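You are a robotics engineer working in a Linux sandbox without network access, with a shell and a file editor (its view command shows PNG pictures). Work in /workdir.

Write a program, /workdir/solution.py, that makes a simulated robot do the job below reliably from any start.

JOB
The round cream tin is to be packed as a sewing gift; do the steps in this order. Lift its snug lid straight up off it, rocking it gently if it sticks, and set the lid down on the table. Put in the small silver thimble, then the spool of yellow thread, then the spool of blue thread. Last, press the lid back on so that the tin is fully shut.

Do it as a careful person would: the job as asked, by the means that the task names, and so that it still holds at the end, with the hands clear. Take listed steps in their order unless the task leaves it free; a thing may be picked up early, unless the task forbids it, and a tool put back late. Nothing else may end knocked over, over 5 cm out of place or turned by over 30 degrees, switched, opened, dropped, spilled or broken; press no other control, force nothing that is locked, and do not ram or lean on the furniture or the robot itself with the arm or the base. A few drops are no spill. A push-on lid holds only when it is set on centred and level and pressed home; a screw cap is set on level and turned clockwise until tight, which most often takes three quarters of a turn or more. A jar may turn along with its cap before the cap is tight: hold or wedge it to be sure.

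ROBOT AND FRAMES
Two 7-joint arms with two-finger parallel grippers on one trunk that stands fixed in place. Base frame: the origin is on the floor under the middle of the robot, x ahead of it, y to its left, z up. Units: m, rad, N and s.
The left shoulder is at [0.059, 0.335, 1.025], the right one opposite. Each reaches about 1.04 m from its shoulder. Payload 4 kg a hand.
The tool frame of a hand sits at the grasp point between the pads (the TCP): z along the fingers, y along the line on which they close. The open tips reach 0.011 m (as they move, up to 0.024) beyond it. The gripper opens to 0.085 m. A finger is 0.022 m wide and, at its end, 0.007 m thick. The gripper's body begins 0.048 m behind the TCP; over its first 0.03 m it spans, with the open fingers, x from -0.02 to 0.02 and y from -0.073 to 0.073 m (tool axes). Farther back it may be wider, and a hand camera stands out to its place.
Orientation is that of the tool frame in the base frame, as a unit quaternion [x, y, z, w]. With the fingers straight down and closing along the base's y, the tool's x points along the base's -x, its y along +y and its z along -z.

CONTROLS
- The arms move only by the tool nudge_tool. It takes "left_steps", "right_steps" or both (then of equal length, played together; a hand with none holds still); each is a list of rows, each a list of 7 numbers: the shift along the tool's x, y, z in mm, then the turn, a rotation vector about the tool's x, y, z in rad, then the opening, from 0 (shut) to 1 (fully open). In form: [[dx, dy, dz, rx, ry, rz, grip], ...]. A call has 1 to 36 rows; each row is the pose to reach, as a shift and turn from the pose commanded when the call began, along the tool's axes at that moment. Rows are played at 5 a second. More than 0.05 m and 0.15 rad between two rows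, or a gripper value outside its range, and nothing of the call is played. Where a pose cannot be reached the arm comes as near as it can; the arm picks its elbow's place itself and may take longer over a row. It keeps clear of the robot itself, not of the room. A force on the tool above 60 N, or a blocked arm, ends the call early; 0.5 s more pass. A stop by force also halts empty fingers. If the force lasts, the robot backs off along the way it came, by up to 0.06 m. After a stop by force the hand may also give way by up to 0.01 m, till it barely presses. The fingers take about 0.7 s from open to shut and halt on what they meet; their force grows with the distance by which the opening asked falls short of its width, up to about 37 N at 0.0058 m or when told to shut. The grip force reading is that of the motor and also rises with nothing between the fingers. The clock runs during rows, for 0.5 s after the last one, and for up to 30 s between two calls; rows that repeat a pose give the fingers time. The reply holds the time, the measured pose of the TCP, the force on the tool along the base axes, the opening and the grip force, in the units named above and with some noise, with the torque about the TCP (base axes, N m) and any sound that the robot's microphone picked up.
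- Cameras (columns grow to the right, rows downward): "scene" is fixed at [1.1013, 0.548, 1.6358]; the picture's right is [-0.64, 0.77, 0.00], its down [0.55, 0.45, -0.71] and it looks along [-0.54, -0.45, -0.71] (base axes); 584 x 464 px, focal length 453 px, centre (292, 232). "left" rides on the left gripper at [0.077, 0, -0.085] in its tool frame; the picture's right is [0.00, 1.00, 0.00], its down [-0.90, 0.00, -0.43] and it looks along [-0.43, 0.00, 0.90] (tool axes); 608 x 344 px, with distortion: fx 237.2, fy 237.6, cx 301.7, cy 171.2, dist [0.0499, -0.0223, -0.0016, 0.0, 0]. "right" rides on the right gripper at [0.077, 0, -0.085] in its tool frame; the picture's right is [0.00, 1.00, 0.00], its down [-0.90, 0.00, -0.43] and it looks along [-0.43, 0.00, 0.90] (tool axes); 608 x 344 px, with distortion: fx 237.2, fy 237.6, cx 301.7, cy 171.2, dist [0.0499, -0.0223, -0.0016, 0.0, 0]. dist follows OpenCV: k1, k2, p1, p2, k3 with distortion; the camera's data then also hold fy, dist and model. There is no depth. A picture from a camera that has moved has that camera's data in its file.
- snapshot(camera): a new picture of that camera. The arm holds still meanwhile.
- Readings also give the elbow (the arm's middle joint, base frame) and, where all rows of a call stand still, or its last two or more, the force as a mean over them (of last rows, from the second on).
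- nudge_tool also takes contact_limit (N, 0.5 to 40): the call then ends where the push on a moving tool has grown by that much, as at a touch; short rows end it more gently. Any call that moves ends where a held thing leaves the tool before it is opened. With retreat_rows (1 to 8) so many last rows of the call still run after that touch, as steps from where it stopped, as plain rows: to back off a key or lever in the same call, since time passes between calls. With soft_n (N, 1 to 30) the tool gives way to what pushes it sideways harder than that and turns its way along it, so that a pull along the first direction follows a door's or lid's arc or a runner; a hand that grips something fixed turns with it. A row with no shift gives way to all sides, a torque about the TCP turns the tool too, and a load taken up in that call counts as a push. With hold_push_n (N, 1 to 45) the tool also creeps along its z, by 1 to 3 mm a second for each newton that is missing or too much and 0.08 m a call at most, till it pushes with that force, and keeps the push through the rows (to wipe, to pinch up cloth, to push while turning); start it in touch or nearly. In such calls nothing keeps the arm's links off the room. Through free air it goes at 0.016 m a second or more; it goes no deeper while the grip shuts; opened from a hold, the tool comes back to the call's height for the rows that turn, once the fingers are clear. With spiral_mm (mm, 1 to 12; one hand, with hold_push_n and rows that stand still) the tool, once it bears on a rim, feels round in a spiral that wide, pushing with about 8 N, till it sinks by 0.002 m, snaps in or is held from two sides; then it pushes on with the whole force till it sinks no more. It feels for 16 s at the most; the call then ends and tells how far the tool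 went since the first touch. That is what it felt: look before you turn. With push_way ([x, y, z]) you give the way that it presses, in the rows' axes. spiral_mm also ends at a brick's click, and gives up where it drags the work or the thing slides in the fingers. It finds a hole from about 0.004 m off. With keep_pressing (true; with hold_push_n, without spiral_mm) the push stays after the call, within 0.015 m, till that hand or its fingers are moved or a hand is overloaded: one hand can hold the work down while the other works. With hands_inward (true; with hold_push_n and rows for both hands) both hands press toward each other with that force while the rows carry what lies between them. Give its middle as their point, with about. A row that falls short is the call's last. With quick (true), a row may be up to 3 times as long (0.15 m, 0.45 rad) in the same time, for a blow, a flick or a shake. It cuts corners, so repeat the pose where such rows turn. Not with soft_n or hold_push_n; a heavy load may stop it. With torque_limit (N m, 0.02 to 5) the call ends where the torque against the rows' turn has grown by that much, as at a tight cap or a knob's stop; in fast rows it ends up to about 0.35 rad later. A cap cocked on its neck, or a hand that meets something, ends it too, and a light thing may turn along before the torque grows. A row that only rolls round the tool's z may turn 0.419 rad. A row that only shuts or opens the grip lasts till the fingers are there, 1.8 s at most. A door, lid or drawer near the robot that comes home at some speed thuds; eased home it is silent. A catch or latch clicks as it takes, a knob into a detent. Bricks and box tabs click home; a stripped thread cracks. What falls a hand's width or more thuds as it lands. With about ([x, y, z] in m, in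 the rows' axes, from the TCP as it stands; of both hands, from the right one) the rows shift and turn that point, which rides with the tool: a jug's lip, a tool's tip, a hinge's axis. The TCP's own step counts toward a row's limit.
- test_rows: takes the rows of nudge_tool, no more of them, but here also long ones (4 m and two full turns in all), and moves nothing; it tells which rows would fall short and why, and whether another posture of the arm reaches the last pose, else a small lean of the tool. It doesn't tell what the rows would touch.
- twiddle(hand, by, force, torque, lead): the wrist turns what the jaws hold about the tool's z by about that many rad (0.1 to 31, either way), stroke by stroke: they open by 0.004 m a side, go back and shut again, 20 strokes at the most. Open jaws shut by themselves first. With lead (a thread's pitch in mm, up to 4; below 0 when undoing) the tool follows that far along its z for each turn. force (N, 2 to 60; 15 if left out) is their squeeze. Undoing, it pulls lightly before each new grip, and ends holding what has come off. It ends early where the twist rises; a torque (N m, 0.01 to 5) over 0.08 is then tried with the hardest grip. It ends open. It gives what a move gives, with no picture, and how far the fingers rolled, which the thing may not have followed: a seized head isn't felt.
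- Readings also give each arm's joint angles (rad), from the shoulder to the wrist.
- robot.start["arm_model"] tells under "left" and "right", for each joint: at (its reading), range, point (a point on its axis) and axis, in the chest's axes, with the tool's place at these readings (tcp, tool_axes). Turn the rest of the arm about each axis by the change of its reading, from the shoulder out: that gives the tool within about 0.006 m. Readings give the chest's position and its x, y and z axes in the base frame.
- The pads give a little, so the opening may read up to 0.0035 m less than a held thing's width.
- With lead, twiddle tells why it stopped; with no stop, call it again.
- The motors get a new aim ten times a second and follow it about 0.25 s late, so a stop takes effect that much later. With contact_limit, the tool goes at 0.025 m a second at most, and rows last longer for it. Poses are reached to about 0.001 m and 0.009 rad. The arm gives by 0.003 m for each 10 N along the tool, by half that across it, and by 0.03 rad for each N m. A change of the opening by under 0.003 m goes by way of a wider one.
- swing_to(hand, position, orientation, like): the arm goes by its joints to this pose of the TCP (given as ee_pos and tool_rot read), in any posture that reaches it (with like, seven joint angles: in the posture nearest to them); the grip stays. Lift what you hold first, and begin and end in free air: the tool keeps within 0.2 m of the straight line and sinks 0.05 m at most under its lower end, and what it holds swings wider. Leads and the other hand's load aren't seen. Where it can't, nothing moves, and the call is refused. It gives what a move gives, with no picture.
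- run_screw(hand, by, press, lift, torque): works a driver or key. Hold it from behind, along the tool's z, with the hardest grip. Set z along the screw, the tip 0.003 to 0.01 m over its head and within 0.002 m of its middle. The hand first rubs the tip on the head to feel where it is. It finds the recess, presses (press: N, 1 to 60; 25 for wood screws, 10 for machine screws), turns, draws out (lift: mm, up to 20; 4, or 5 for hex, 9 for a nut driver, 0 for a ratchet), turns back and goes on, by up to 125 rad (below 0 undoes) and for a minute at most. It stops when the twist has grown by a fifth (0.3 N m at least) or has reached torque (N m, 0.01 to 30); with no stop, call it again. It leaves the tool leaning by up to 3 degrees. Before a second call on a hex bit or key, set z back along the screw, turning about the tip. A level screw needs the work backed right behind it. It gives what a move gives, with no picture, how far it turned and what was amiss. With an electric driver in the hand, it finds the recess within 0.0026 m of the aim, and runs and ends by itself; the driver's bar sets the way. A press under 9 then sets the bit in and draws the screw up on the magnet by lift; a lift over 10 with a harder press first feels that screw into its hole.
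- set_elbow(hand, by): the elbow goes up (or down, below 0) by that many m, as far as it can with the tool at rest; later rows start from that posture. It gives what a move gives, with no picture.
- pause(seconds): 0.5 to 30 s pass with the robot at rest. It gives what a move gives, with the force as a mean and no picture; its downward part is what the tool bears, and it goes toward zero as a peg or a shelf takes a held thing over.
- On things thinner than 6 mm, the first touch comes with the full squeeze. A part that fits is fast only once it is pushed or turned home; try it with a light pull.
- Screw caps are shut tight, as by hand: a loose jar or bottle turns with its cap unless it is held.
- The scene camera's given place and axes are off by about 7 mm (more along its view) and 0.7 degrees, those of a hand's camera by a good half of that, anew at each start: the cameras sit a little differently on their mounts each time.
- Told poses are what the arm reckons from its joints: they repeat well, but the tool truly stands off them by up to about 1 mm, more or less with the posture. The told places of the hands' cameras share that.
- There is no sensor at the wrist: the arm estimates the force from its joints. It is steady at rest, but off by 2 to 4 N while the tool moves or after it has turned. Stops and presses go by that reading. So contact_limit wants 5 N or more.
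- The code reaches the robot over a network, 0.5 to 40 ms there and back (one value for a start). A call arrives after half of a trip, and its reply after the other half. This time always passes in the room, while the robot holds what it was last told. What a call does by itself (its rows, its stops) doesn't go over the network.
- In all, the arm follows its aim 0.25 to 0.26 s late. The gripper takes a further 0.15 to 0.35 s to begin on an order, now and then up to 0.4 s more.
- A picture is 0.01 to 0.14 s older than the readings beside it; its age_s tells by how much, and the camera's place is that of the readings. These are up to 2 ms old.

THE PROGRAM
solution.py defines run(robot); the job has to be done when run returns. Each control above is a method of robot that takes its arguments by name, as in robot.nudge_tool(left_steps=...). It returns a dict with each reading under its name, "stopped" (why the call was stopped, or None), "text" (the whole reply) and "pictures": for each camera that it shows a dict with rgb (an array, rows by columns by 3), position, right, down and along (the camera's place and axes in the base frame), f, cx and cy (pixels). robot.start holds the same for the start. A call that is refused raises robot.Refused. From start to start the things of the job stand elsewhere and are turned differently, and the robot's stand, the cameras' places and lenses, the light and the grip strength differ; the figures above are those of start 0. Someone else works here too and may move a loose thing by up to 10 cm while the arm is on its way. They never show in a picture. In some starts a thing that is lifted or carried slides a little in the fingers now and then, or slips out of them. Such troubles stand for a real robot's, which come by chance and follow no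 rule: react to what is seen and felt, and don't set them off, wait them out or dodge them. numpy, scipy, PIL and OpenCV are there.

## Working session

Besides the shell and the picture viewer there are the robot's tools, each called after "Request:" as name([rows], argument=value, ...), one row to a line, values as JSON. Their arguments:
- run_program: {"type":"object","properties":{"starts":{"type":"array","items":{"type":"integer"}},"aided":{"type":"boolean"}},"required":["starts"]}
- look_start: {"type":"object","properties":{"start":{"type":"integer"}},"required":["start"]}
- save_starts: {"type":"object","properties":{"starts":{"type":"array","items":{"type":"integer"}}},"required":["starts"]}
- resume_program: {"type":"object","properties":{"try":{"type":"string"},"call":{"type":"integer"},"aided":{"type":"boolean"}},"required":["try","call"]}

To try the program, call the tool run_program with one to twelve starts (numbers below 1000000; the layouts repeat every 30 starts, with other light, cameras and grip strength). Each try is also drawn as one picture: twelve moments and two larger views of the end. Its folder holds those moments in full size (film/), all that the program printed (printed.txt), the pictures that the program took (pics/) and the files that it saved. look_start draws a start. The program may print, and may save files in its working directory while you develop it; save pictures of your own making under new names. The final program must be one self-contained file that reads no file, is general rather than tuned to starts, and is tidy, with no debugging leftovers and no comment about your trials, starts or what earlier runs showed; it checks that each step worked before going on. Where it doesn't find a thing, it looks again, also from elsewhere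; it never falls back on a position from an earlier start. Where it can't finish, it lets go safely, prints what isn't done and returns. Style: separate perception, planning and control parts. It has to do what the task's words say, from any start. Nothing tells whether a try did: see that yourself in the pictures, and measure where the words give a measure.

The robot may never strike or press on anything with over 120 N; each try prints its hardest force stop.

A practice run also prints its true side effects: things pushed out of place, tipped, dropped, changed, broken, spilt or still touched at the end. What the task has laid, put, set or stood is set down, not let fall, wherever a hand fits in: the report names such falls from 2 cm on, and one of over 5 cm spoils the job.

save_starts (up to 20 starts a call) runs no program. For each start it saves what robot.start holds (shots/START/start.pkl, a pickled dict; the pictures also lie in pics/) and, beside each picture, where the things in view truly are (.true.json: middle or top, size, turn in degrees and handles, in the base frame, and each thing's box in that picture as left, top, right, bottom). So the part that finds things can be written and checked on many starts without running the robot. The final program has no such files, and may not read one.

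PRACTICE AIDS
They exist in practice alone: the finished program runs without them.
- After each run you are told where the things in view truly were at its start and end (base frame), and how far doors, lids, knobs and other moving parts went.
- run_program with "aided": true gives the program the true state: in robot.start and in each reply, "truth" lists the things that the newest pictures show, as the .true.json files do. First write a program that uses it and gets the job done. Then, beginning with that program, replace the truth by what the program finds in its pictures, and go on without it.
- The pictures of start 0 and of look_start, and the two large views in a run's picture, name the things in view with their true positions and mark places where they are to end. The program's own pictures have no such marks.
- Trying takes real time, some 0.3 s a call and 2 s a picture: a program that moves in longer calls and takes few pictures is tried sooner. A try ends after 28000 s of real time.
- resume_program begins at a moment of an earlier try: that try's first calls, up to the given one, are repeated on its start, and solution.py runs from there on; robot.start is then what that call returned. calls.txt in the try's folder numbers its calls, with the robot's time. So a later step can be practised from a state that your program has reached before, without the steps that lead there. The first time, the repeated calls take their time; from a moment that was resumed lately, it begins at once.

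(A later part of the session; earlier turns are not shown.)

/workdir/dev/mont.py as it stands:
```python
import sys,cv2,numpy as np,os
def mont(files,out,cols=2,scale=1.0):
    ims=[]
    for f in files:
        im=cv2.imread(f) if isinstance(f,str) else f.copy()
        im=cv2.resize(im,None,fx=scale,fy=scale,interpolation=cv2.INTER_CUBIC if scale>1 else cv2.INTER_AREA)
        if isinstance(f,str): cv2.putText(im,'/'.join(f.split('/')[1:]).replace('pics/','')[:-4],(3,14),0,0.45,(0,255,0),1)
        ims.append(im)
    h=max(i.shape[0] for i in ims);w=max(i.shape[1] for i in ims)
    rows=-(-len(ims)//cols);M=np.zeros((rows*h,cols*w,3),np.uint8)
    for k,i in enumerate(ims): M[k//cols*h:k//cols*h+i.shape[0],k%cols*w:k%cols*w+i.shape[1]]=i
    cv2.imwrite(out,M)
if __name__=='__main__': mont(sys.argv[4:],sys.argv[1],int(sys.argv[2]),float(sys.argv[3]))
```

View /workdir/v/tins.png

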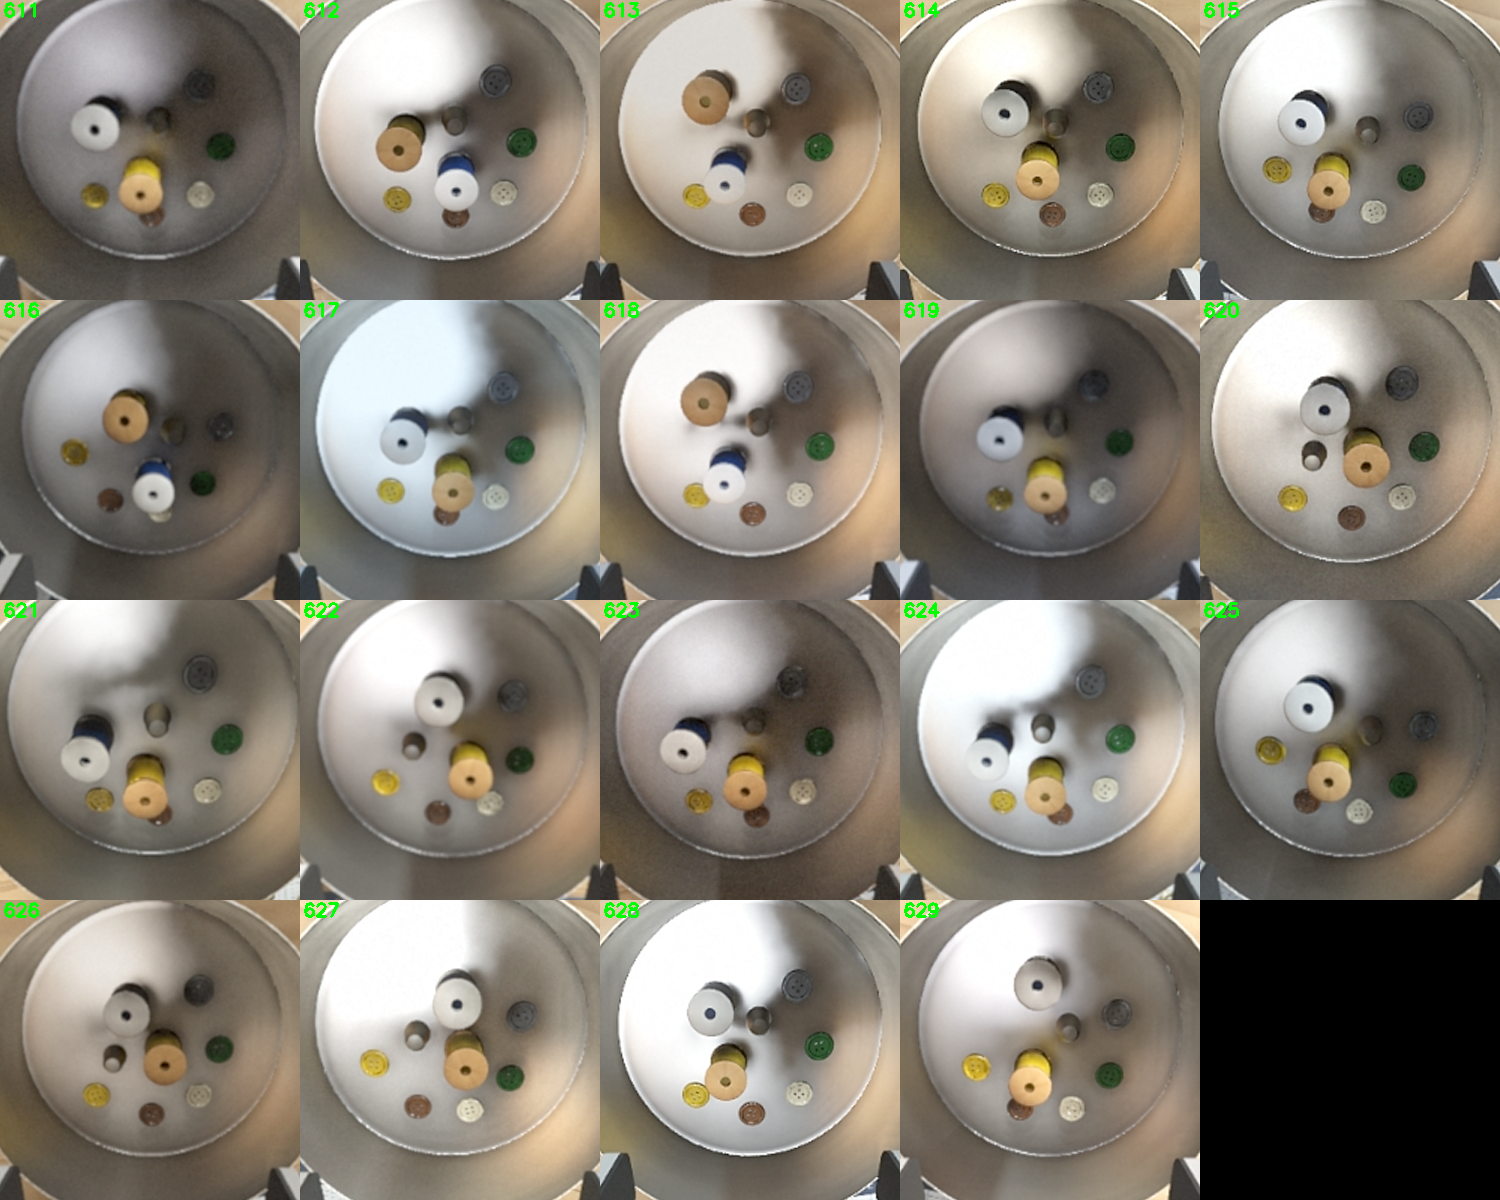

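View /workdir/runs/048_start618/film.png

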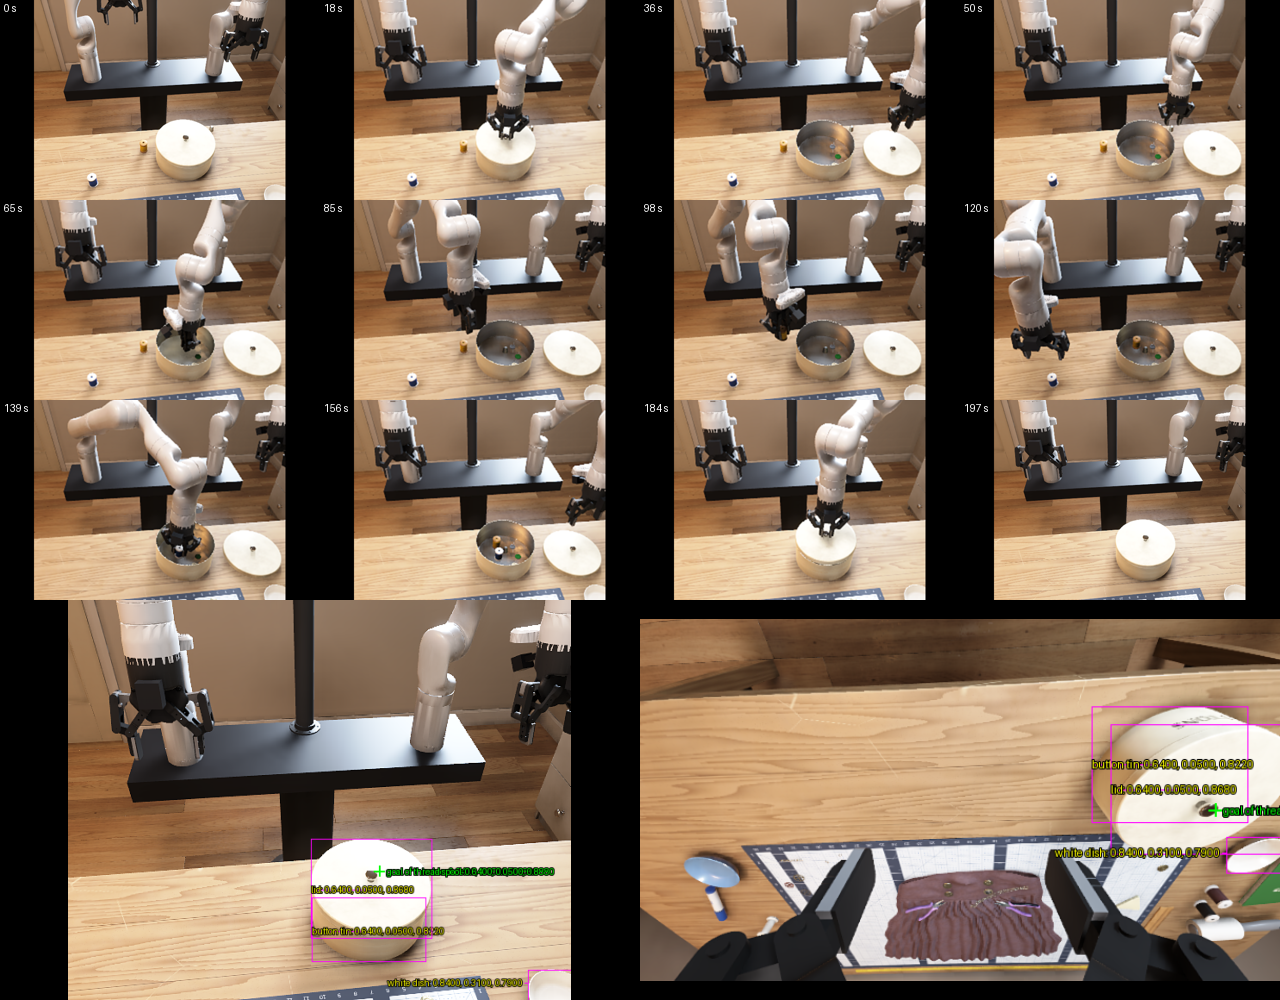

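```bash
cd /workdir && P=runs/048_start618/pics; python dev/mont.py v/m.png 2 1 $P/103_left.png $P/112_left.png $P/117_left.png $P/136_left.png; cmp solution.py runs/049_start629/solution.py && echo same; sed -n 1,620p solution.py
```

```text
same
"""Pack the sewing tin: lid off, thimble and two spools in, lid pressed home."""

from functools import partial
from itertools import chain
from typing import NamedTuple, Optional

import cv2
import numpy as np
from scipy import ndimage
from scipy.optimize import least_squares, minimize
from scipy.spatial.transform import Rotation

# =============================================================================
# Dimensions (m, rad)
# =============================================================================

UP = np.array([0.0, 0.0, 1.0])
LEVEL = np.zeros(2)
TABLE_Z = 0.78

TIN_RADIUS = 0.098
TIN_RIM_Z = TABLE_Z + 0.085
TIN_FLOOR_Z = TABLE_Z + 0.004
BUTTON_RADIUS = 0.011
BUTTON_HEIGHT = 0.004

# A lid's place is the middle of its lower edge; its heights count from there.
LID_RADIUS = 0.101
LID_HOME_Z = TABLE_Z + 0.071
LID_EDGE = 0.016
LID_HEIGHT = 0.018
KNOB_RADIUS = 0.011
KNOB_WAIST = 0.029
KNOB_TOP = 0.034

SIDES = ("left", "right")
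OTHER_SIDE = {"left": "right", "right": "left"}
OUTWARD = {"left": 1.0, "right": -1.0}
SHOULDER = {side: np.array([0.06, 0.333 * OUTWARD[side], 1.025]) for side in SIDES}
ARM_LENGTH = 0.724          # shoulder to wrist, the elbow still slightly bent
HAND_LENGTH = 0.3235        # wrist to pinch point
PINCH_DEPTH = 0.014         # TCP to pinch point
TIP_DEPTH = 0.010           # pinch point to finger tips
FINGER_HALF_WIDTH = 0.011
CAMERA_PLACE = np.array([0.077, 0.0, -0.085 - PINCH_DEPTH])
FULL_OPENING = 0.085


class Kind(NamedTuple):
    """A small round thing that goes into the tin."""
    name: str
    grip_height: float
    profile: tuple          # (height, radius) of its base, of both ends of its body, and of its top

    @property
    def radius(self):
        return self.profile[0][1]

    @property
    def length(self):
        return self.profile[-1][0]


SPOOL_PROFILE = ((0.0, 0.014), (0.005, 0.0115), (0.038, 0.0115), (0.042, 0.014))
THIMBLE = Kind("thimble", 0.014, ((0.0, 0.009), (0.0, 0.0086), (0.019, 0.0066), (0.022, 0.0045)))
YELLOW_SPOOL = Kind("yellow spool", 0.020, SPOOL_PROFILE)
BLUE_SPOOL = Kind("blue spool", 0.020, SPOOL_PROFILE)
PACKING_ORDER = (THIMBLE, YELLOW_SPOOL, BLUE_SPOOL)


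class Item(NamedTuple):
    """Where such a thing rests: the point under its middle and, if it lies, the way it points."""
    kind: Kind
    foot: np.ndarray
    heading: Optional[float] = None

    @property
    def spread(self):
        """The radius of the ground that it covers."""
        return self.kind.radius if self.heading is None else 0.6 * self.kind.length


class Setback(Exception):
    """A step went wrong; it may be tried again."""


def at_height(places, z):
    flat = np.asarray(places, float)[..., :2]
    return np.concatenate([flat, np.full(flat.shape[:-1] + (1,), z)], axis=-1)


def flat_distance(a, b):
    gap = np.asarray(a)[..., :2] - np.asarray(b)[..., :2]
    return np.hypot(gap[..., 0], gap[..., 1])


def unit(vectors):
    return vectors / (np.linalg.norm(vectors, axis=-1, keepdims=True) + 1e-12)


def tipping(tilt):
    """The rotation that tips the vertical toward the way of a level vector, by an angle of its length."""
    return Rotation.from_rotvec(np.cross(UP, at_height(tilt, 0.0)))


def tip_reach(opening):
    """How far the finger tips stand beyond the TCP at this opening."""
    return np.sqrt(0.057 ** 2 - (opening / 2 - 0.006) ** 2) - 0.033


# =============================================================================
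# Perception: cameras
# =============================================================================

class View:
    """A picture together with the geometry of its camera."""

    def __init__(self, picture, mount_error=(0.0, 0.0, 0.0, 0.0)):
        """mount_error: the camera's shift along its own axes, then its roll."""
        axes = np.array([picture["right"], picture["down"], picture["along"]], float)
        self.rgb = np.asarray(picture["rgb"], np.float32)
        self.position = picture["position"] + mount_error[:3] @ axes
        self.axes = Rotation.from_rotvec(mount_error[3] * axes[2]).apply(axes)
        self.focal = np.array([picture["f"], picture.get("fy", picture["f"])], float)
        self.centre = np.array([picture["cx"], picture["cy"]], float) - 0.5
        self.distortion = np.array(picture.get("dist", np.zeros(5)), float)
        self.clear = np.ones(self.rgb.shape[:2], np.float32)

    def distorted(self, flat):
        k1, k2, p1, p2, k3 = self.distortion
        x, y = flat[..., 0], flat[..., 1]
        square = np.minimum(x * x + y * y, 2.6)
        gain = 1 + square * (k1 + square * (k2 + square * k3))
        return np.stack([x * gain + 2 * p1 * x * y + p2 * (square + 2 * x * x),
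                         y * gain + 2 * p2 * x * y + p1 * (square + 2 * y * y)], axis=-1)

    def project(self, points):
        local = (points - self.position) @ self.axes.T
        flat = np.clip(local[..., :2] / np.maximum(local[..., 2:], 1e-4), -8, 8)
        return self.distorted(flat) * self.focal + self.centre

    def sees(self, points):
        return sample(self.clear, self.project(points)) > 0.99

    def blank(self, corners):
        """Ignore the part of the picture that a convex body covers."""
        outline = cv2.convexHull(self.project(corners).round().astype(np.int32))
        cv2.fillConvexPoly(self.clear, outline, 0)
        cv2.polylines(self.clear, [outline], True, 0, 4)


class Tool(NamedTuple):
    """A hand as its readings give it."""
    tcp: np.ndarray
    rotation: Rotation
    opening: float

    def to_base(self, points):
        return self.tcp + self.rotation.apply(points)


def hand_view(picture, tool, mount_error):
    """The view of a hand's camera, corrected by its mount's error, with the fingers blanked out."""
    view = View(picture, mount_error)
    for block in finger_blocks(tool.opening):
        view.blank(tool.to_base(block))
    return view


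def finger_blocks(opening):
    """Corners of convex blocks that cover the fingers and their links, in tool axes."""
    gap, tip = opening / 2, tip_reach(opening)
    sections = [(0.011, [(gap, tip - 0.002), (gap + 0.007, tip - 0.002), (gap + 0.007, tip - 0.038),
                         (gap, tip - 0.038)]),
                (0.008, [(gap + 0.007, tip - 0.006), (gap + 0.013, tip - 0.008), (gap + 0.016, tip - 0.018),
                         (gap + 0.016, tip - 0.045), (gap + 0.002, tip - 0.045)]),
                (0.014, [(gap + 0.002, tip - 0.044), (gap + 0.006, tip - 0.037), (gap + 0.016, tip - 0.041),
                         (0.024, -0.09), (0.002, -0.09)]),
                (0.013, [(gap + 0.008, tip - 0.044), (gap + 0.028, tip - 0.046), (gap + 0.035, tip - 0.052),
                         (0.072, -0.09), (0.012, -0.09)]),
                (0.020, [(0.0, -0.073), (0.06, -0.073), (0.06, -0.09), (0.0, -0.09)])]
    return [np.array([(x, side * y, z) for x in (-half_width, half_width) for y, z in outline])
            for half_width, outline in sections for side in (-1, 1)]


def sample(image, pixels):
    """An image's values at pixels (..., 2) that need not be whole; zero outside it."""
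    count = pixels.size // 2
    table = np.resize(np.asarray(pixels, np.float32), (count // 256 + 1, 256, 2))
    values = cv2.remap(image, table, None, cv2.INTER_LINEAR)
    return values.reshape((-1,) + image.shape[2:])[:count].reshape(pixels.shape[:-1] + image.shape[2:])


def find_mount_error(picture, tool):
    """How clearly the light strips on the pads' sides show, and by them how the hand's camera sits off its place."""
    inner, outer = tool.opening / 2 + 0.0012, tool.opening / 2 + 0.0065
    rear = tip_reach(tool.opening) - 0.0375
    lengthwise = rear + np.linspace(0.002, 0.022, 8)
    edges = ([(inner, z, 1, 0) for z in lengthwise] + [(outer, z, -1, 0) for z in lengthwise]
             + [(y, rear, 0, 1) for y in np.linspace(inner + 0.001, outer - 0.001, 8)])
    points = tool.to_base([(FINGER_HALF_WIDTH, side * y, z) for y, z, _, _ in edges for side in (-1, 1)])
    inward = tool.rotation.apply([(0, side * y, z) for _, _, y, z in edges for side in (-1, 1)])
    view = View(picture)
    lightness = cv2.GaussianBlur(view.rgb.min(axis=2), (0, 0), 0.8)

    def contrast(shifts, roll, step):
        unroll = Rotation.from_rotvec(roll * view.axes[2]).as_matrix()
        offsets = points - view.position - (shifts @ view.axes)[..., None, :]
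        light, dark = (sample(lightness, view.project(view.position + (offsets + way * inward) @ unroll))
                       for way in (step, -step))
        return np.arcsinh((light - dark) / 8).mean(axis=-1)

    grid = 0.001 * np.mgrid[-14:15, -14:15, -22:23:2].reshape(3, -1).T
    start = np.r_[grid[np.argmax(contrast(grid, 0.0, 0.001))], 0.0]
    simplex = start + np.eye(5, 4) * [0.0005, 0.0005, 0.001, 0.01]
    best = minimize(lambda error: -contrast(error[:3], error[3], 0.0005), start, method="Nelder-Mead",
                    options={"initial_simplex": simplex, "xatol": 5e-5})
    return -best.fun, best.x


CELL = 0.0025
WORK_AREA = np.moveaxis(np.mgrid[0.15:1.05:CELL, -0.9:0.9:CELL], 0, -1)


def area_around(centre, reach, cell=CELL):
    return centre[:2] + np.moveaxis(np.mgrid[-reach:reach:cell, -reach:reach:cell], 0, -1)


def from_above(view, image, area, z):
    """An image as it would look from straight above if all of it lay at height z, and where it is known."""
    pixels = view.project(at_height(area, z)).astype(np.float32)
    seen = cv2.remap(view.clear, pixels, None, cv2.INTER_NEAREST)
    return cv2.remap(image, pixels, None, cv2.INTER_LINEAR, borderMode=cv2.BORDER_REPLICATE), seen


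def peaks(values, area, least, apart, count):
    """The cells with the highest values, no two of them close together, the highest first."""
    values, found = values.copy(), []
    while len(found) < count and values.max() > least:
        found.append(area[np.unravel_index(np.argmax(values), values.shape)])
        values[flat_distance(area, found[-1]) < apart] = -np.inf
    return found


def drum(centre, radius, heights):
    """Points around an upright cylinder at these heights."""
    angles = np.linspace(0, 2 * np.pi, 96, endpoint=False)
    ring = centre[:2] + radius * np.c_[np.cos(angles), np.sin(angles)]
    return np.concatenate([at_height(ring, z) for z in heights])


def tones(image, blur):
    """Per pixel, on a log scale: how blue rather than red, how green, and how light it is."""
    red, green, blue = cv2.split(np.log(cv2.GaussianBlur(image, (0, 0), blur) + 25))
    return np.dstack([blue - red, 2 * green - blue - red, green])


def edge_field(view):
    """Per pixel, an edge's strength (0 to 1) times the cosine and sine of twice its angle."""
    image = cv2.GaussianBlur(np.sqrt(view.rgb + 10), (0, 0), 0.6)
    gx, gy = (cv2.Scharr(image, -1, *order, scale=1 / 32) for order in ((1, 0), (0, 1)))
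    square = (gx * gx + gy * gy).sum(axis=2)
    field = np.dstack([(gy * gy - gx * gx).sum(axis=2), -(2 * gx * gy).sum(axis=2)])
    return field * (view.clear / (square + 0.35 * np.sqrt(square) + 0.02))[..., None]


# =============================================================================
# Perception: tin and lid
# =============================================================================

class Ring(NamedTuple):
    """A large round outline: the heights at which it lies level, and how far its skirt hangs below it."""
    name: str
    radius: float
    heights: tuple
    skirt: float


LID_RING = Ring("lid", 0.099, (LID_HOME_Z + LID_EDGE, TABLE_Z + LID_EDGE), LID_EDGE)
TIN_RING = Ring("open tin", 0.0967, (TIN_RIM_Z,), 0.0)


class Circle(NamedTuple):
    """Where a ring is and, if it was seen there, the share of it that lies on edges."""
    centre: np.ndarray
    tilt: np.ndarray = LEVEL
    support: float = 0.0


def circle_votes(view, area, radius, z):
    """For each cell of an area: the share of a level circle around it that runs along edges."""
    cell = area[1, 0, 0] - area[0, 0, 0]
    image, seen = from_above(view, np.log(view.rgb + 25), area, z)
    gx, gy = np.gradient(cv2.GaussianBlur(image, (0, 0), 0.8), axis=(0, 1))
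    weight = cv2.erode(seen, np.ones((3, 3), np.uint8)) / ((gx * gx + gy * gy).sum(axis=2) + 0.003)
    reach = int(radius / cell) + 3
    x, y = np.mgrid[-reach:reach + 1, -reach:reach + 1]
    ring = np.exp(-(np.hypot(x, y) - radius / cell) ** 2) * np.exp(2j * np.arctan2(y, x))
    ring /= np.abs(ring).sum()
    return (cv2.filter2D(weight * (gx * gx - gy * gy).sum(axis=2), -1, ring.real, borderType=cv2.BORDER_CONSTANT)
            + cv2.filter2D(weight * (2 * gx * gy).sum(axis=2), -1, ring.imag, borderType=cv2.BORDER_CONSTANT))


def spot_rings(views, ring):
    """Rough centres at which the views agree on such a ring, the likeliest at each height first."""
    for z in ring.heights:
        agreed = 0.0
        for view in views:
            votes = np.maximum(circle_votes(view, WORK_AREA, ring.radius, z) - 0.1, 0)
            nearness = 0.8 / np.linalg.norm(at_height(WORK_AREA, z) - view.position, axis=2)
            agreed = agreed + cv2.dilate(votes, np.ones((17, 17), np.uint8)) + np.minimum(nearness, 2) * votes
        yield from (at_height(centre, z) for centre in peaks(agreed, WORK_AREA, 0.5, ring.radius, 2))


def nearest_edges(view, points, reach):
    """The sharpest colour step within reach (pixels) across a closed outline.

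    Gives the steps' pixels, the ways across, how much lighter it is inside (0 without a step), and which are in view.
    """
    pixels = view.project(points)
    across = unit(np.roll(pixels, -1, axis=0) - np.roll(pixels, 1, axis=0))[:, ::-1] * [1, -1]
    steps = np.arange(-reach - 4, reach + 4.01, 0.5)
    lines = pixels[:, None] + steps[:, None] * across[:, None]
    colours = sample(view.rgb, lines)
    sharpness = np.linalg.norm(ndimage.gaussian_filter1d(colours, 1.6, axis=1, order=1), axis=2)
    rows, peak = np.arange(len(points)), 8 + np.argmax(sharpness[:, 8:-8], axis=1)
    before, top, after = (sharpness[rows, peak + step] for step in (-1, 0, 1))
    offset = steps[peak] + 0.25 * (after - before) / np.maximum(2 * top - before - after, 1e-6)
    seen = sample(view.clear, lines).min(axis=1) > 0.99
    sound = seen & (top > 1.5) & (top >= np.maximum(before, after))
    lighter = (colours[rows, peak + 8] - colours[rows, peak - 8]).mean(axis=1)
    return (pixels + offset[:, None] * across)[sound], across[sound], lighter[sound], sound, seen


def shows_knob(view, lid):
    """Whether there is a dark spot where this lid's knob would be, as far as the fingers let that be seen."""
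    knob, plate = (lid.centre + tipping(lid.tilt).apply(drum(np.zeros(2), radius, [height - LID_EDGE]))
                   for radius, height in ((0.6 * KNOB_RADIUS, KNOB_TOP), (0.5 * LID_RADIUS, LID_HEIGHT)))
    dark, light = (np.median(sample(view.rgb, view.project(points))) for points in (knob, plate))
    return dark < 0.85 * light or view.sees(np.r_[knob, plate]).mean() < 0.9


def fit_ring(view, ring, rough, level=False, least_support=0.6):
    """Draw a rough circle onto a ring's edges in a view; None if they do not bear it out."""
    spokes = drum(np.zeros(2), ring.radius, [0.0])

    def outline(values):
        turn = tipping(rough.tilt if level else values[3:]).as_matrix()
        eye = (view.position - values[:3]) @ turn
        return values[:3] + (spokes - np.outer(spokes @ eye > ring.radius ** 2, ring.skirt * UP)) @ turn.T

    def misses(values):
        return ((view.project(outline(values)[sound]) - edges) * across).sum(axis=1)

    fit = np.r_[rough.centre, rough.tilt]
    for reach in (12, 8, 5, 3, 2):
        edges, across, lighter, sound, seen = nearest_edges(view, outline(fit), reach)
        if sound.sum() < 24:
            return None
        fit = least_squares(misses, fit, loss="cauchy", f_scale=reach / 5, x_scale=[1, 1, 1, 10, 10], max_nfev=30).x
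    circle = Circle(fit[:3], fit[3:], (np.abs(misses(fit)) < 1.0).sum() / max(seen.sum(), 48))
    if ring == LID_RING:
        genuine = np.median(lighter) > 0 and shows_knob(view, circle)
    else:
        genuine = abs(circle.centre[2] - TIN_RIM_Z) < 0.012 and np.linalg.norm(circle.tilt) < 0.06
    return circle if genuine and circle.support > least_support else None


def leaning_lids(view, around):
    """Rough circles of a lid that leans on something or hangs on the rim: plain inside, and unlike that outside."""
    places = area_around(around, 0.16, 0.012).reshape(-1, 2)
    ways = drum(np.zeros(2), 1.0, [0.0])[::6]
    stances = [(angle, TABLE_Z + LID_RADIUS * np.sin(angle) + LID_EDGE * np.cos(angle))
               for angle in (0.2, 0.38, 0.55, 0.72)]
    tone = np.dstack([tones(view.rgb, 2.0) * np.float32([1, 1, 0.3]), view.clear])
    rated = []
    for angle, z in stances + [(0.14, TIN_RIM_Z + 0.7 * LID_EDGE)]:
        for tilt in angle * ways[:, :2]:
            spokes = tipping(tilt).apply(ways)
            inside, outside = (sample(tone, view.project(at_height(places, z)[:, None] + radius * spokes))
                               for radius in (LID_RADIUS - 0.012, LID_RADIUS + 0.012))
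            own = np.median(inside, axis=1, keepdims=True)
            off_inside, off_outside = (ramp(np.linalg.norm((part - own)[..., :3], axis=2), 0.05, 0.25)
                                       for part in (inside, outside))
            merit = ((off_outside - 1.5 * off_inside) * inside[..., 3] * outside[..., 3]).sum(axis=1)
            rated.append(Circle(at_height(places[np.argmax(merit)], z), tilt, merit.max()))
    return sorted(rated, key=lambda circle: -circle.support)[:16]


def best_fit(view, ring, *batches):
    """The best fit to a ring from batches of rough circles, or None; the next batch is tried while there is doubt."""
    best = None
    for batch in batches:
        fits = [best] + [fit_ring(view, ring, rough) for rough in batch]
        best = max(filter(None, fits), key=lambda circle: circle.support, default=None)
        if best and best.support > 0.85:
            break
    return best


def sight_ring(view, ring, expected):
    """The ring in a view from above, where it is expected or else near there; or None."""
    def level_ones():
        area = area_around(expected.centre, 0.3)
        for z in ring.heights:
            for centre in peaks(circle_votes(view, area, ring.radius, z), area, 0.1, 0.03, 2):
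                yield Circle(at_height(centre, z))

    def leaning_ones():
        if ring == LID_RING:
            yield from leaning_lids(view, expected.centre)

    return best_fit(view, ring, [expected], level_ones(), leaning_ones())


def sight_held_lid(view, pinch):
    """The outline of the lid that hangs from a pinch point, where it may have slid down and tipped; or None."""
    def hanging(slide, tilts):
        for tilt in tilts:
            yield Circle(pinch - tipping(tilt).apply((KNOB_WAIST - LID_EDGE + slide) * UP), tilt)

    askew = [tilt for tilt in area_around(LEVEL, 0.4, 0.1).reshape(-1, 2) if np.linalg.norm(tilt) < 0.38]
    return best_fit(view, LID_RING, hanging(0.0, [LEVEL]), hanging(0.003, askew), hanging(0.008, askew))


def lid_place(circle):
    """The lid's place and tilt from its outline; if it nearly lies flat on the table or shut, it is taken to do so."""
    place = circle.centre - tipping(circle.tilt).apply(LID_EDGE * UP)
    for z in (TABLE_Z, LID_HOME_Z):
        if abs(place[2] - z) < 0.0035 and np.linalg.norm(circle.tilt) < 0.04:
            return at_height(circle.centre, z), LEVEL
    return place, circle.tilt


def tin_stayed(before, after, tin):
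    """Whether the tin's foot shows at the same place in two views from one spot."""
    band = np.concatenate([drum(tin, TIN_RADIUS + out, [TABLE_Z]) for out in np.arange(-0.008, 0.008, 0.001)])
    band = band[unit(band - tin) @ unit(at_height(before.position - tin, 0)) > 0.4]
    first, second = (sample(edge_field(view), view.project(band)).ravel() for view in (before, after))
    return before.sees(band).mean() < 0.3 or unit(first) @ unit(second) > 0.5


# =============================================================================
# Perception: thimble and spools
# =============================================================================

TRACE, FAINT, LIKELY, CLEAR, SURE = 0.2, 0.33, 0.43, 0.55, 0.7     # grades of a sighting's score
BLUENESS, YELLOWNESS = np.float32([-1, 0, 1]), np.float32([-1.5, 2.5, -1])


class Sighting(NamedTuple):
    item: Item
    score: float


def ramp(values, low, high):
    return np.clip((values - low) / (high - low), 0, 1)


def log_colours(view):
    """Per pixel, its colour and how that differs from the usual one around it, on a log scale."""
    own = np.log(cv2.GaussianBlur(view.rgb, (0, 0), 0.7) + 12)
    return own, own - np.log(cv2.medianBlur(view.rgb.astype(np.uint8), 61) + np.float32(12))


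class Drafts:
    """How an item would show in a view, for rows of (x, y) if it stands or (x, y, heading) if it lies."""

    HALF_TURN = np.linspace(-90, 90, 9)

    def __init__(self, view, kind, places, z):
        self.view, self.lying = view, places.shape[1] == 3
        if self.lying:
            self.middles = at_height(places, z + kind.radius)
            axes = at_height(np.c_[np.cos(places[:, 2]), np.sin(places[:, 2])], 0.0)
        else:
            self.middles, axes = at_height(places, z + kind.length / 2), np.tile(UP, (len(places), 1))
        eye = view.position - self.middles
        self.eye_height = (eye * axes).sum(axis=1, keepdims=True)
        front = unit(eye - self.eye_height * axes)
        self.eye_radius = (eye * front).sum(axis=1, keepdims=True)
        self.frames = np.stack([front, np.cross(axes, front), axes], axis=1)
        profile = np.array(kind.profile) - [kind.length / 2, 0]
        toward_eye = np.where(self.eye_height[..., None] > 0, profile, profile[::-1])
        self.far, self.near, self.face = (toward_eye[:, [index]] for index in (1, 2, 3))
        overhangs = self.face[..., 1:] > self.near[..., 1:]
        self.lip = np.where(overhangs, self.near * [1, 0] + self.face * [0, 1], self.face)

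    def marks(self, levels, degrees):
        """Pixels at (height, radius) and angles round from the front, and which the near face does not hide."""
        height, radius, angles = np.broadcast_arrays(levels[..., 0], levels[..., 1], np.radians(degrees))
        x, y = radius * np.cos(angles), radius * np.sin(angles)
        share = (self.lip[..., 0] - height) / (self.eye_height - height + 1e-9)
        shown = (share <= 0) | (np.hypot(x + share * (self.eye_radius - x), y - share * y) > self.lip[..., 1])
        return self.view.project(self.middles[:, None] + np.stack([x, y, height], axis=-1) @ self.frames), shown

    def along_body(self, *shares):
        return self.far + np.array(shares)[:, None] * (self.near - self.far)

    def lengthwise(self, shares, angles):
        """Lines along the body at these angles; shares beyond 0 to 1 prolong them past its ends."""
        return [self.marks(self.along_body(*shares), angle) for angle in angles]

    def outline(self):
        arcs = [(self.face, self.HALF_TURN + 180), (self.lip, self.HALF_TURN), (self.far, 0.9 * self.HALF_TURN)]
        return self.lengthwise(np.linspace(0, 1, 6), (-88, 88)) + [self.marks(*arc) for arc in arcs]

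    def body(self):
        """Pixels on the body by [place, stripe, step along it], and which of them show."""
        stripes = self.lengthwise((0.12, 0.37, 0.62, 0.85), (-50, -25, 0, 25, 50))
        return [np.stack(parts, axis=1) for parts in zip(*stripes)]

    def near_face(self):
        return self.marks(self.face * [1, 0.7], np.arange(0, 360, 45))[0]

    def halo(self):
        """Pixels all around the item; the first six lie just beyond its two ends."""
        before, beyond = self.along_body(-0.1) + [0, 0.005], self.along_body(1.2) + [0, 0.006]
        ends, corners = np.array([-22, 0, 22]), np.array([-90, -68, -45, 45, 68, 90])
        parts = [(before, ends), (beyond, ends + 180), (before, corners), (beyond, corners + 180),
                 (self.along_body(0.35, 0.35, 0.7, 0.7) + [0, 0.005], [-90, 90] * 2)]
        return np.concatenate([self.marks(*part)[0] for part in parts], axis=1)


class Finder:
    """Fits one kind of item to a view, by its outline and by evidence (0 to 1 per pixel) of its body."""

    def __init__(self, view, kind, evidence):
        self.view, self.kind = view, kind
        self.edges, self.evidence = edge_field(view), evidence * view.clear

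    def edge_match(self, lines):
        """From -1 to 1: how well edges run along these lines rather than across them."""
        steps = np.concatenate([np.diff(pixels, axis=1) for pixels, _ in lines], axis=1)
        starts = np.concatenate([pixels[:, :-1] for pixels, _ in lines], axis=1)
        lengths = np.concatenate([shown[:, 1:] for _, shown in lines], axis=1) * np.linalg.norm(steps, axis=2)
        angles = 2 * np.arctan2(steps[..., 1], steps[..., 0])
        field = sample(self.edges, starts + steps / 2)
        return np.average(field[..., 0] * np.cos(angles) + field[..., 1] * np.sin(angles), 1, lengths + 1e-6)

    def on_body(self, drafts):
        pixels, shown = drafts.body()
        return (sample(self.evidence, pixels) * shown).sum(axis=(1, 2)) / (shown.sum(axis=(1, 2)) + 1)

    def cues(self, drafts):
        """(weight, values) for all that speaks for or against each draft, besides its outline."""
        raise NotImplementedError

    def scores(self, places, z):
        drafts = Drafts(self.view, self.kind, places, z)
        cues = [(1.0, self.edge_match(drafts.outline())), (-0.08, drafts.lying), *self.cues(drafts)]
        return sum(weight * values for weight, values in cues)

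    def polish(self, place, z):
        """Climb from a rough place to the best match nearby."""
        moves = np.reshape(np.meshgrid(*[[0, -1, 1, -2, 2]] * len(place)), (len(place), -1)).T * [1, 1, 80][:len(place)]
        for step in (0.0012, 0.0006, 0.0003):
            scores = self.scores(place + step * moves, z)
            place = place + step * moves[np.argmax(scores)]
        return Sighting(Item(self.kind, at_height(place, z), *place[2:]), scores.max())

    def recheck(self, item):
        place = item.foot[:2] if item.heading is None else np.r_[item.foot[:2], item.heading]
        return self.polish(place, item.foot[2])

    def seeds(self, area, allowed, z):
        """Cells where the evidence forms a patch that is no larger than the item."""
        evidence, seen = from_above(self.view, cv2.blur(self.evidence, (3, 3)), area, z + self.kind.radius)
        evidence = cv2.GaussianBlur(evidence * seen, (0, 0), 0.003 / CELL)
        span = int(0.95 * self.kind.length / CELL)
        ring = cv2.circle(np.zeros((2 * span + 1,) * 2, np.uint8), (span, span), span, 1)
        around = 0.1 + 0.3 * cv2.dilate(evidence, ring) + cv2.filter2D(evidence, -1, ring / ring.sum())
        return peaks(allowed * evidence / around * cv2.blur(seen, (span, span)) ** 2, area, 0.6, 0.022, 20)

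    def search(self, area, allowed, z):
        """Sightings, standing and lying, among the allowed cells of a level area."""
        reach = self.kind.radius + 0.006
        standing = np.mgrid[-reach:reach:0.0015, -reach:reach:0.0015].reshape(2, -1).T
        lying = np.mgrid[-reach:reach:0.003, -reach:reach:0.003, 0:2 * np.pi:np.pi / 8].reshape(3, -1).T
        return [self.polish(places[np.argmax(self.scores(places, z))], z) for seed in self.seeds(area, allowed, z)
                for places in (standing + seed, lying + np.r_[seed, 0])]


class SpoolFinder(Finder):
    """A spool shows by the colour of its thread, which must not run on past its ends."""

    def __init__(self, view, kind):
        own, extra = log_colours(view)
        red, green, blue = cv2.split(own)
        if kind == BLUE_SPOOL:
            thread = ramp(np.minimum(blue - red, 3 * (green - red)), 0.3, 0.8)
        else:
            thread = ramp(np.minimum(extra @ YELLOWNESS, green - blue - 1.2 * np.abs(red - green)), 0.08, 0.35)
        super().__init__(view, kind, thread)

    def cues(self, drafts):
        around = sample(self.evidence, drafts.halo())
        runs_on = ramp(around[:, :6].mean(axis=1), 0.2, 0.6)
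        return [(0.5, self.on_body(drafts)), (-0.5, around.mean(axis=1)), (-0.25, runs_on)]


class ThimbleFinder(Finder):
    """The thimble mirrors what is around it: it is grey or dark, with a lengthwise shine, on a calm, warm ground."""

    def __init__(self, view):
        own, extra = log_colours(view)
        colourless = view.clear * (1 - ramp(np.maximum(1.5 * own @ BLUENESS, np.abs(own @ YELLOWNESS)), 0.2, 0.35))
        dark = colourless * ramp(-extra[..., 1], 0.08, 0.35) * ramp(extra @ BLUENESS, -0.35, -0.15)
        self.grey = colourless * ramp(extra @ BLUENESS, 0.02, 0.2)
        self.tones = tones(view.rgb, 0.7)
        super().__init__(view, THIMBLE, 0.6 * self.grey + 0.4 * dark)

    def shine_cues(self, drafts):
        light = sample(self.tones, drafts.body()[0])[..., 2]
        stripes = light.mean(axis=2)
        gleam = stripes[:, 1:-1].max(axis=1) - stripes[:, [0, -1]].max(axis=1)
        across, along = np.ptp(stripes, axis=1), light.std(axis=2).mean(axis=1)
        return [(0.1, np.tanh(gleam / 0.3)), (0.22, np.tanh(across / 0.4)), (-0.22, np.tanh(along / 0.2))]

    def ground_cues(self, drafts):
```

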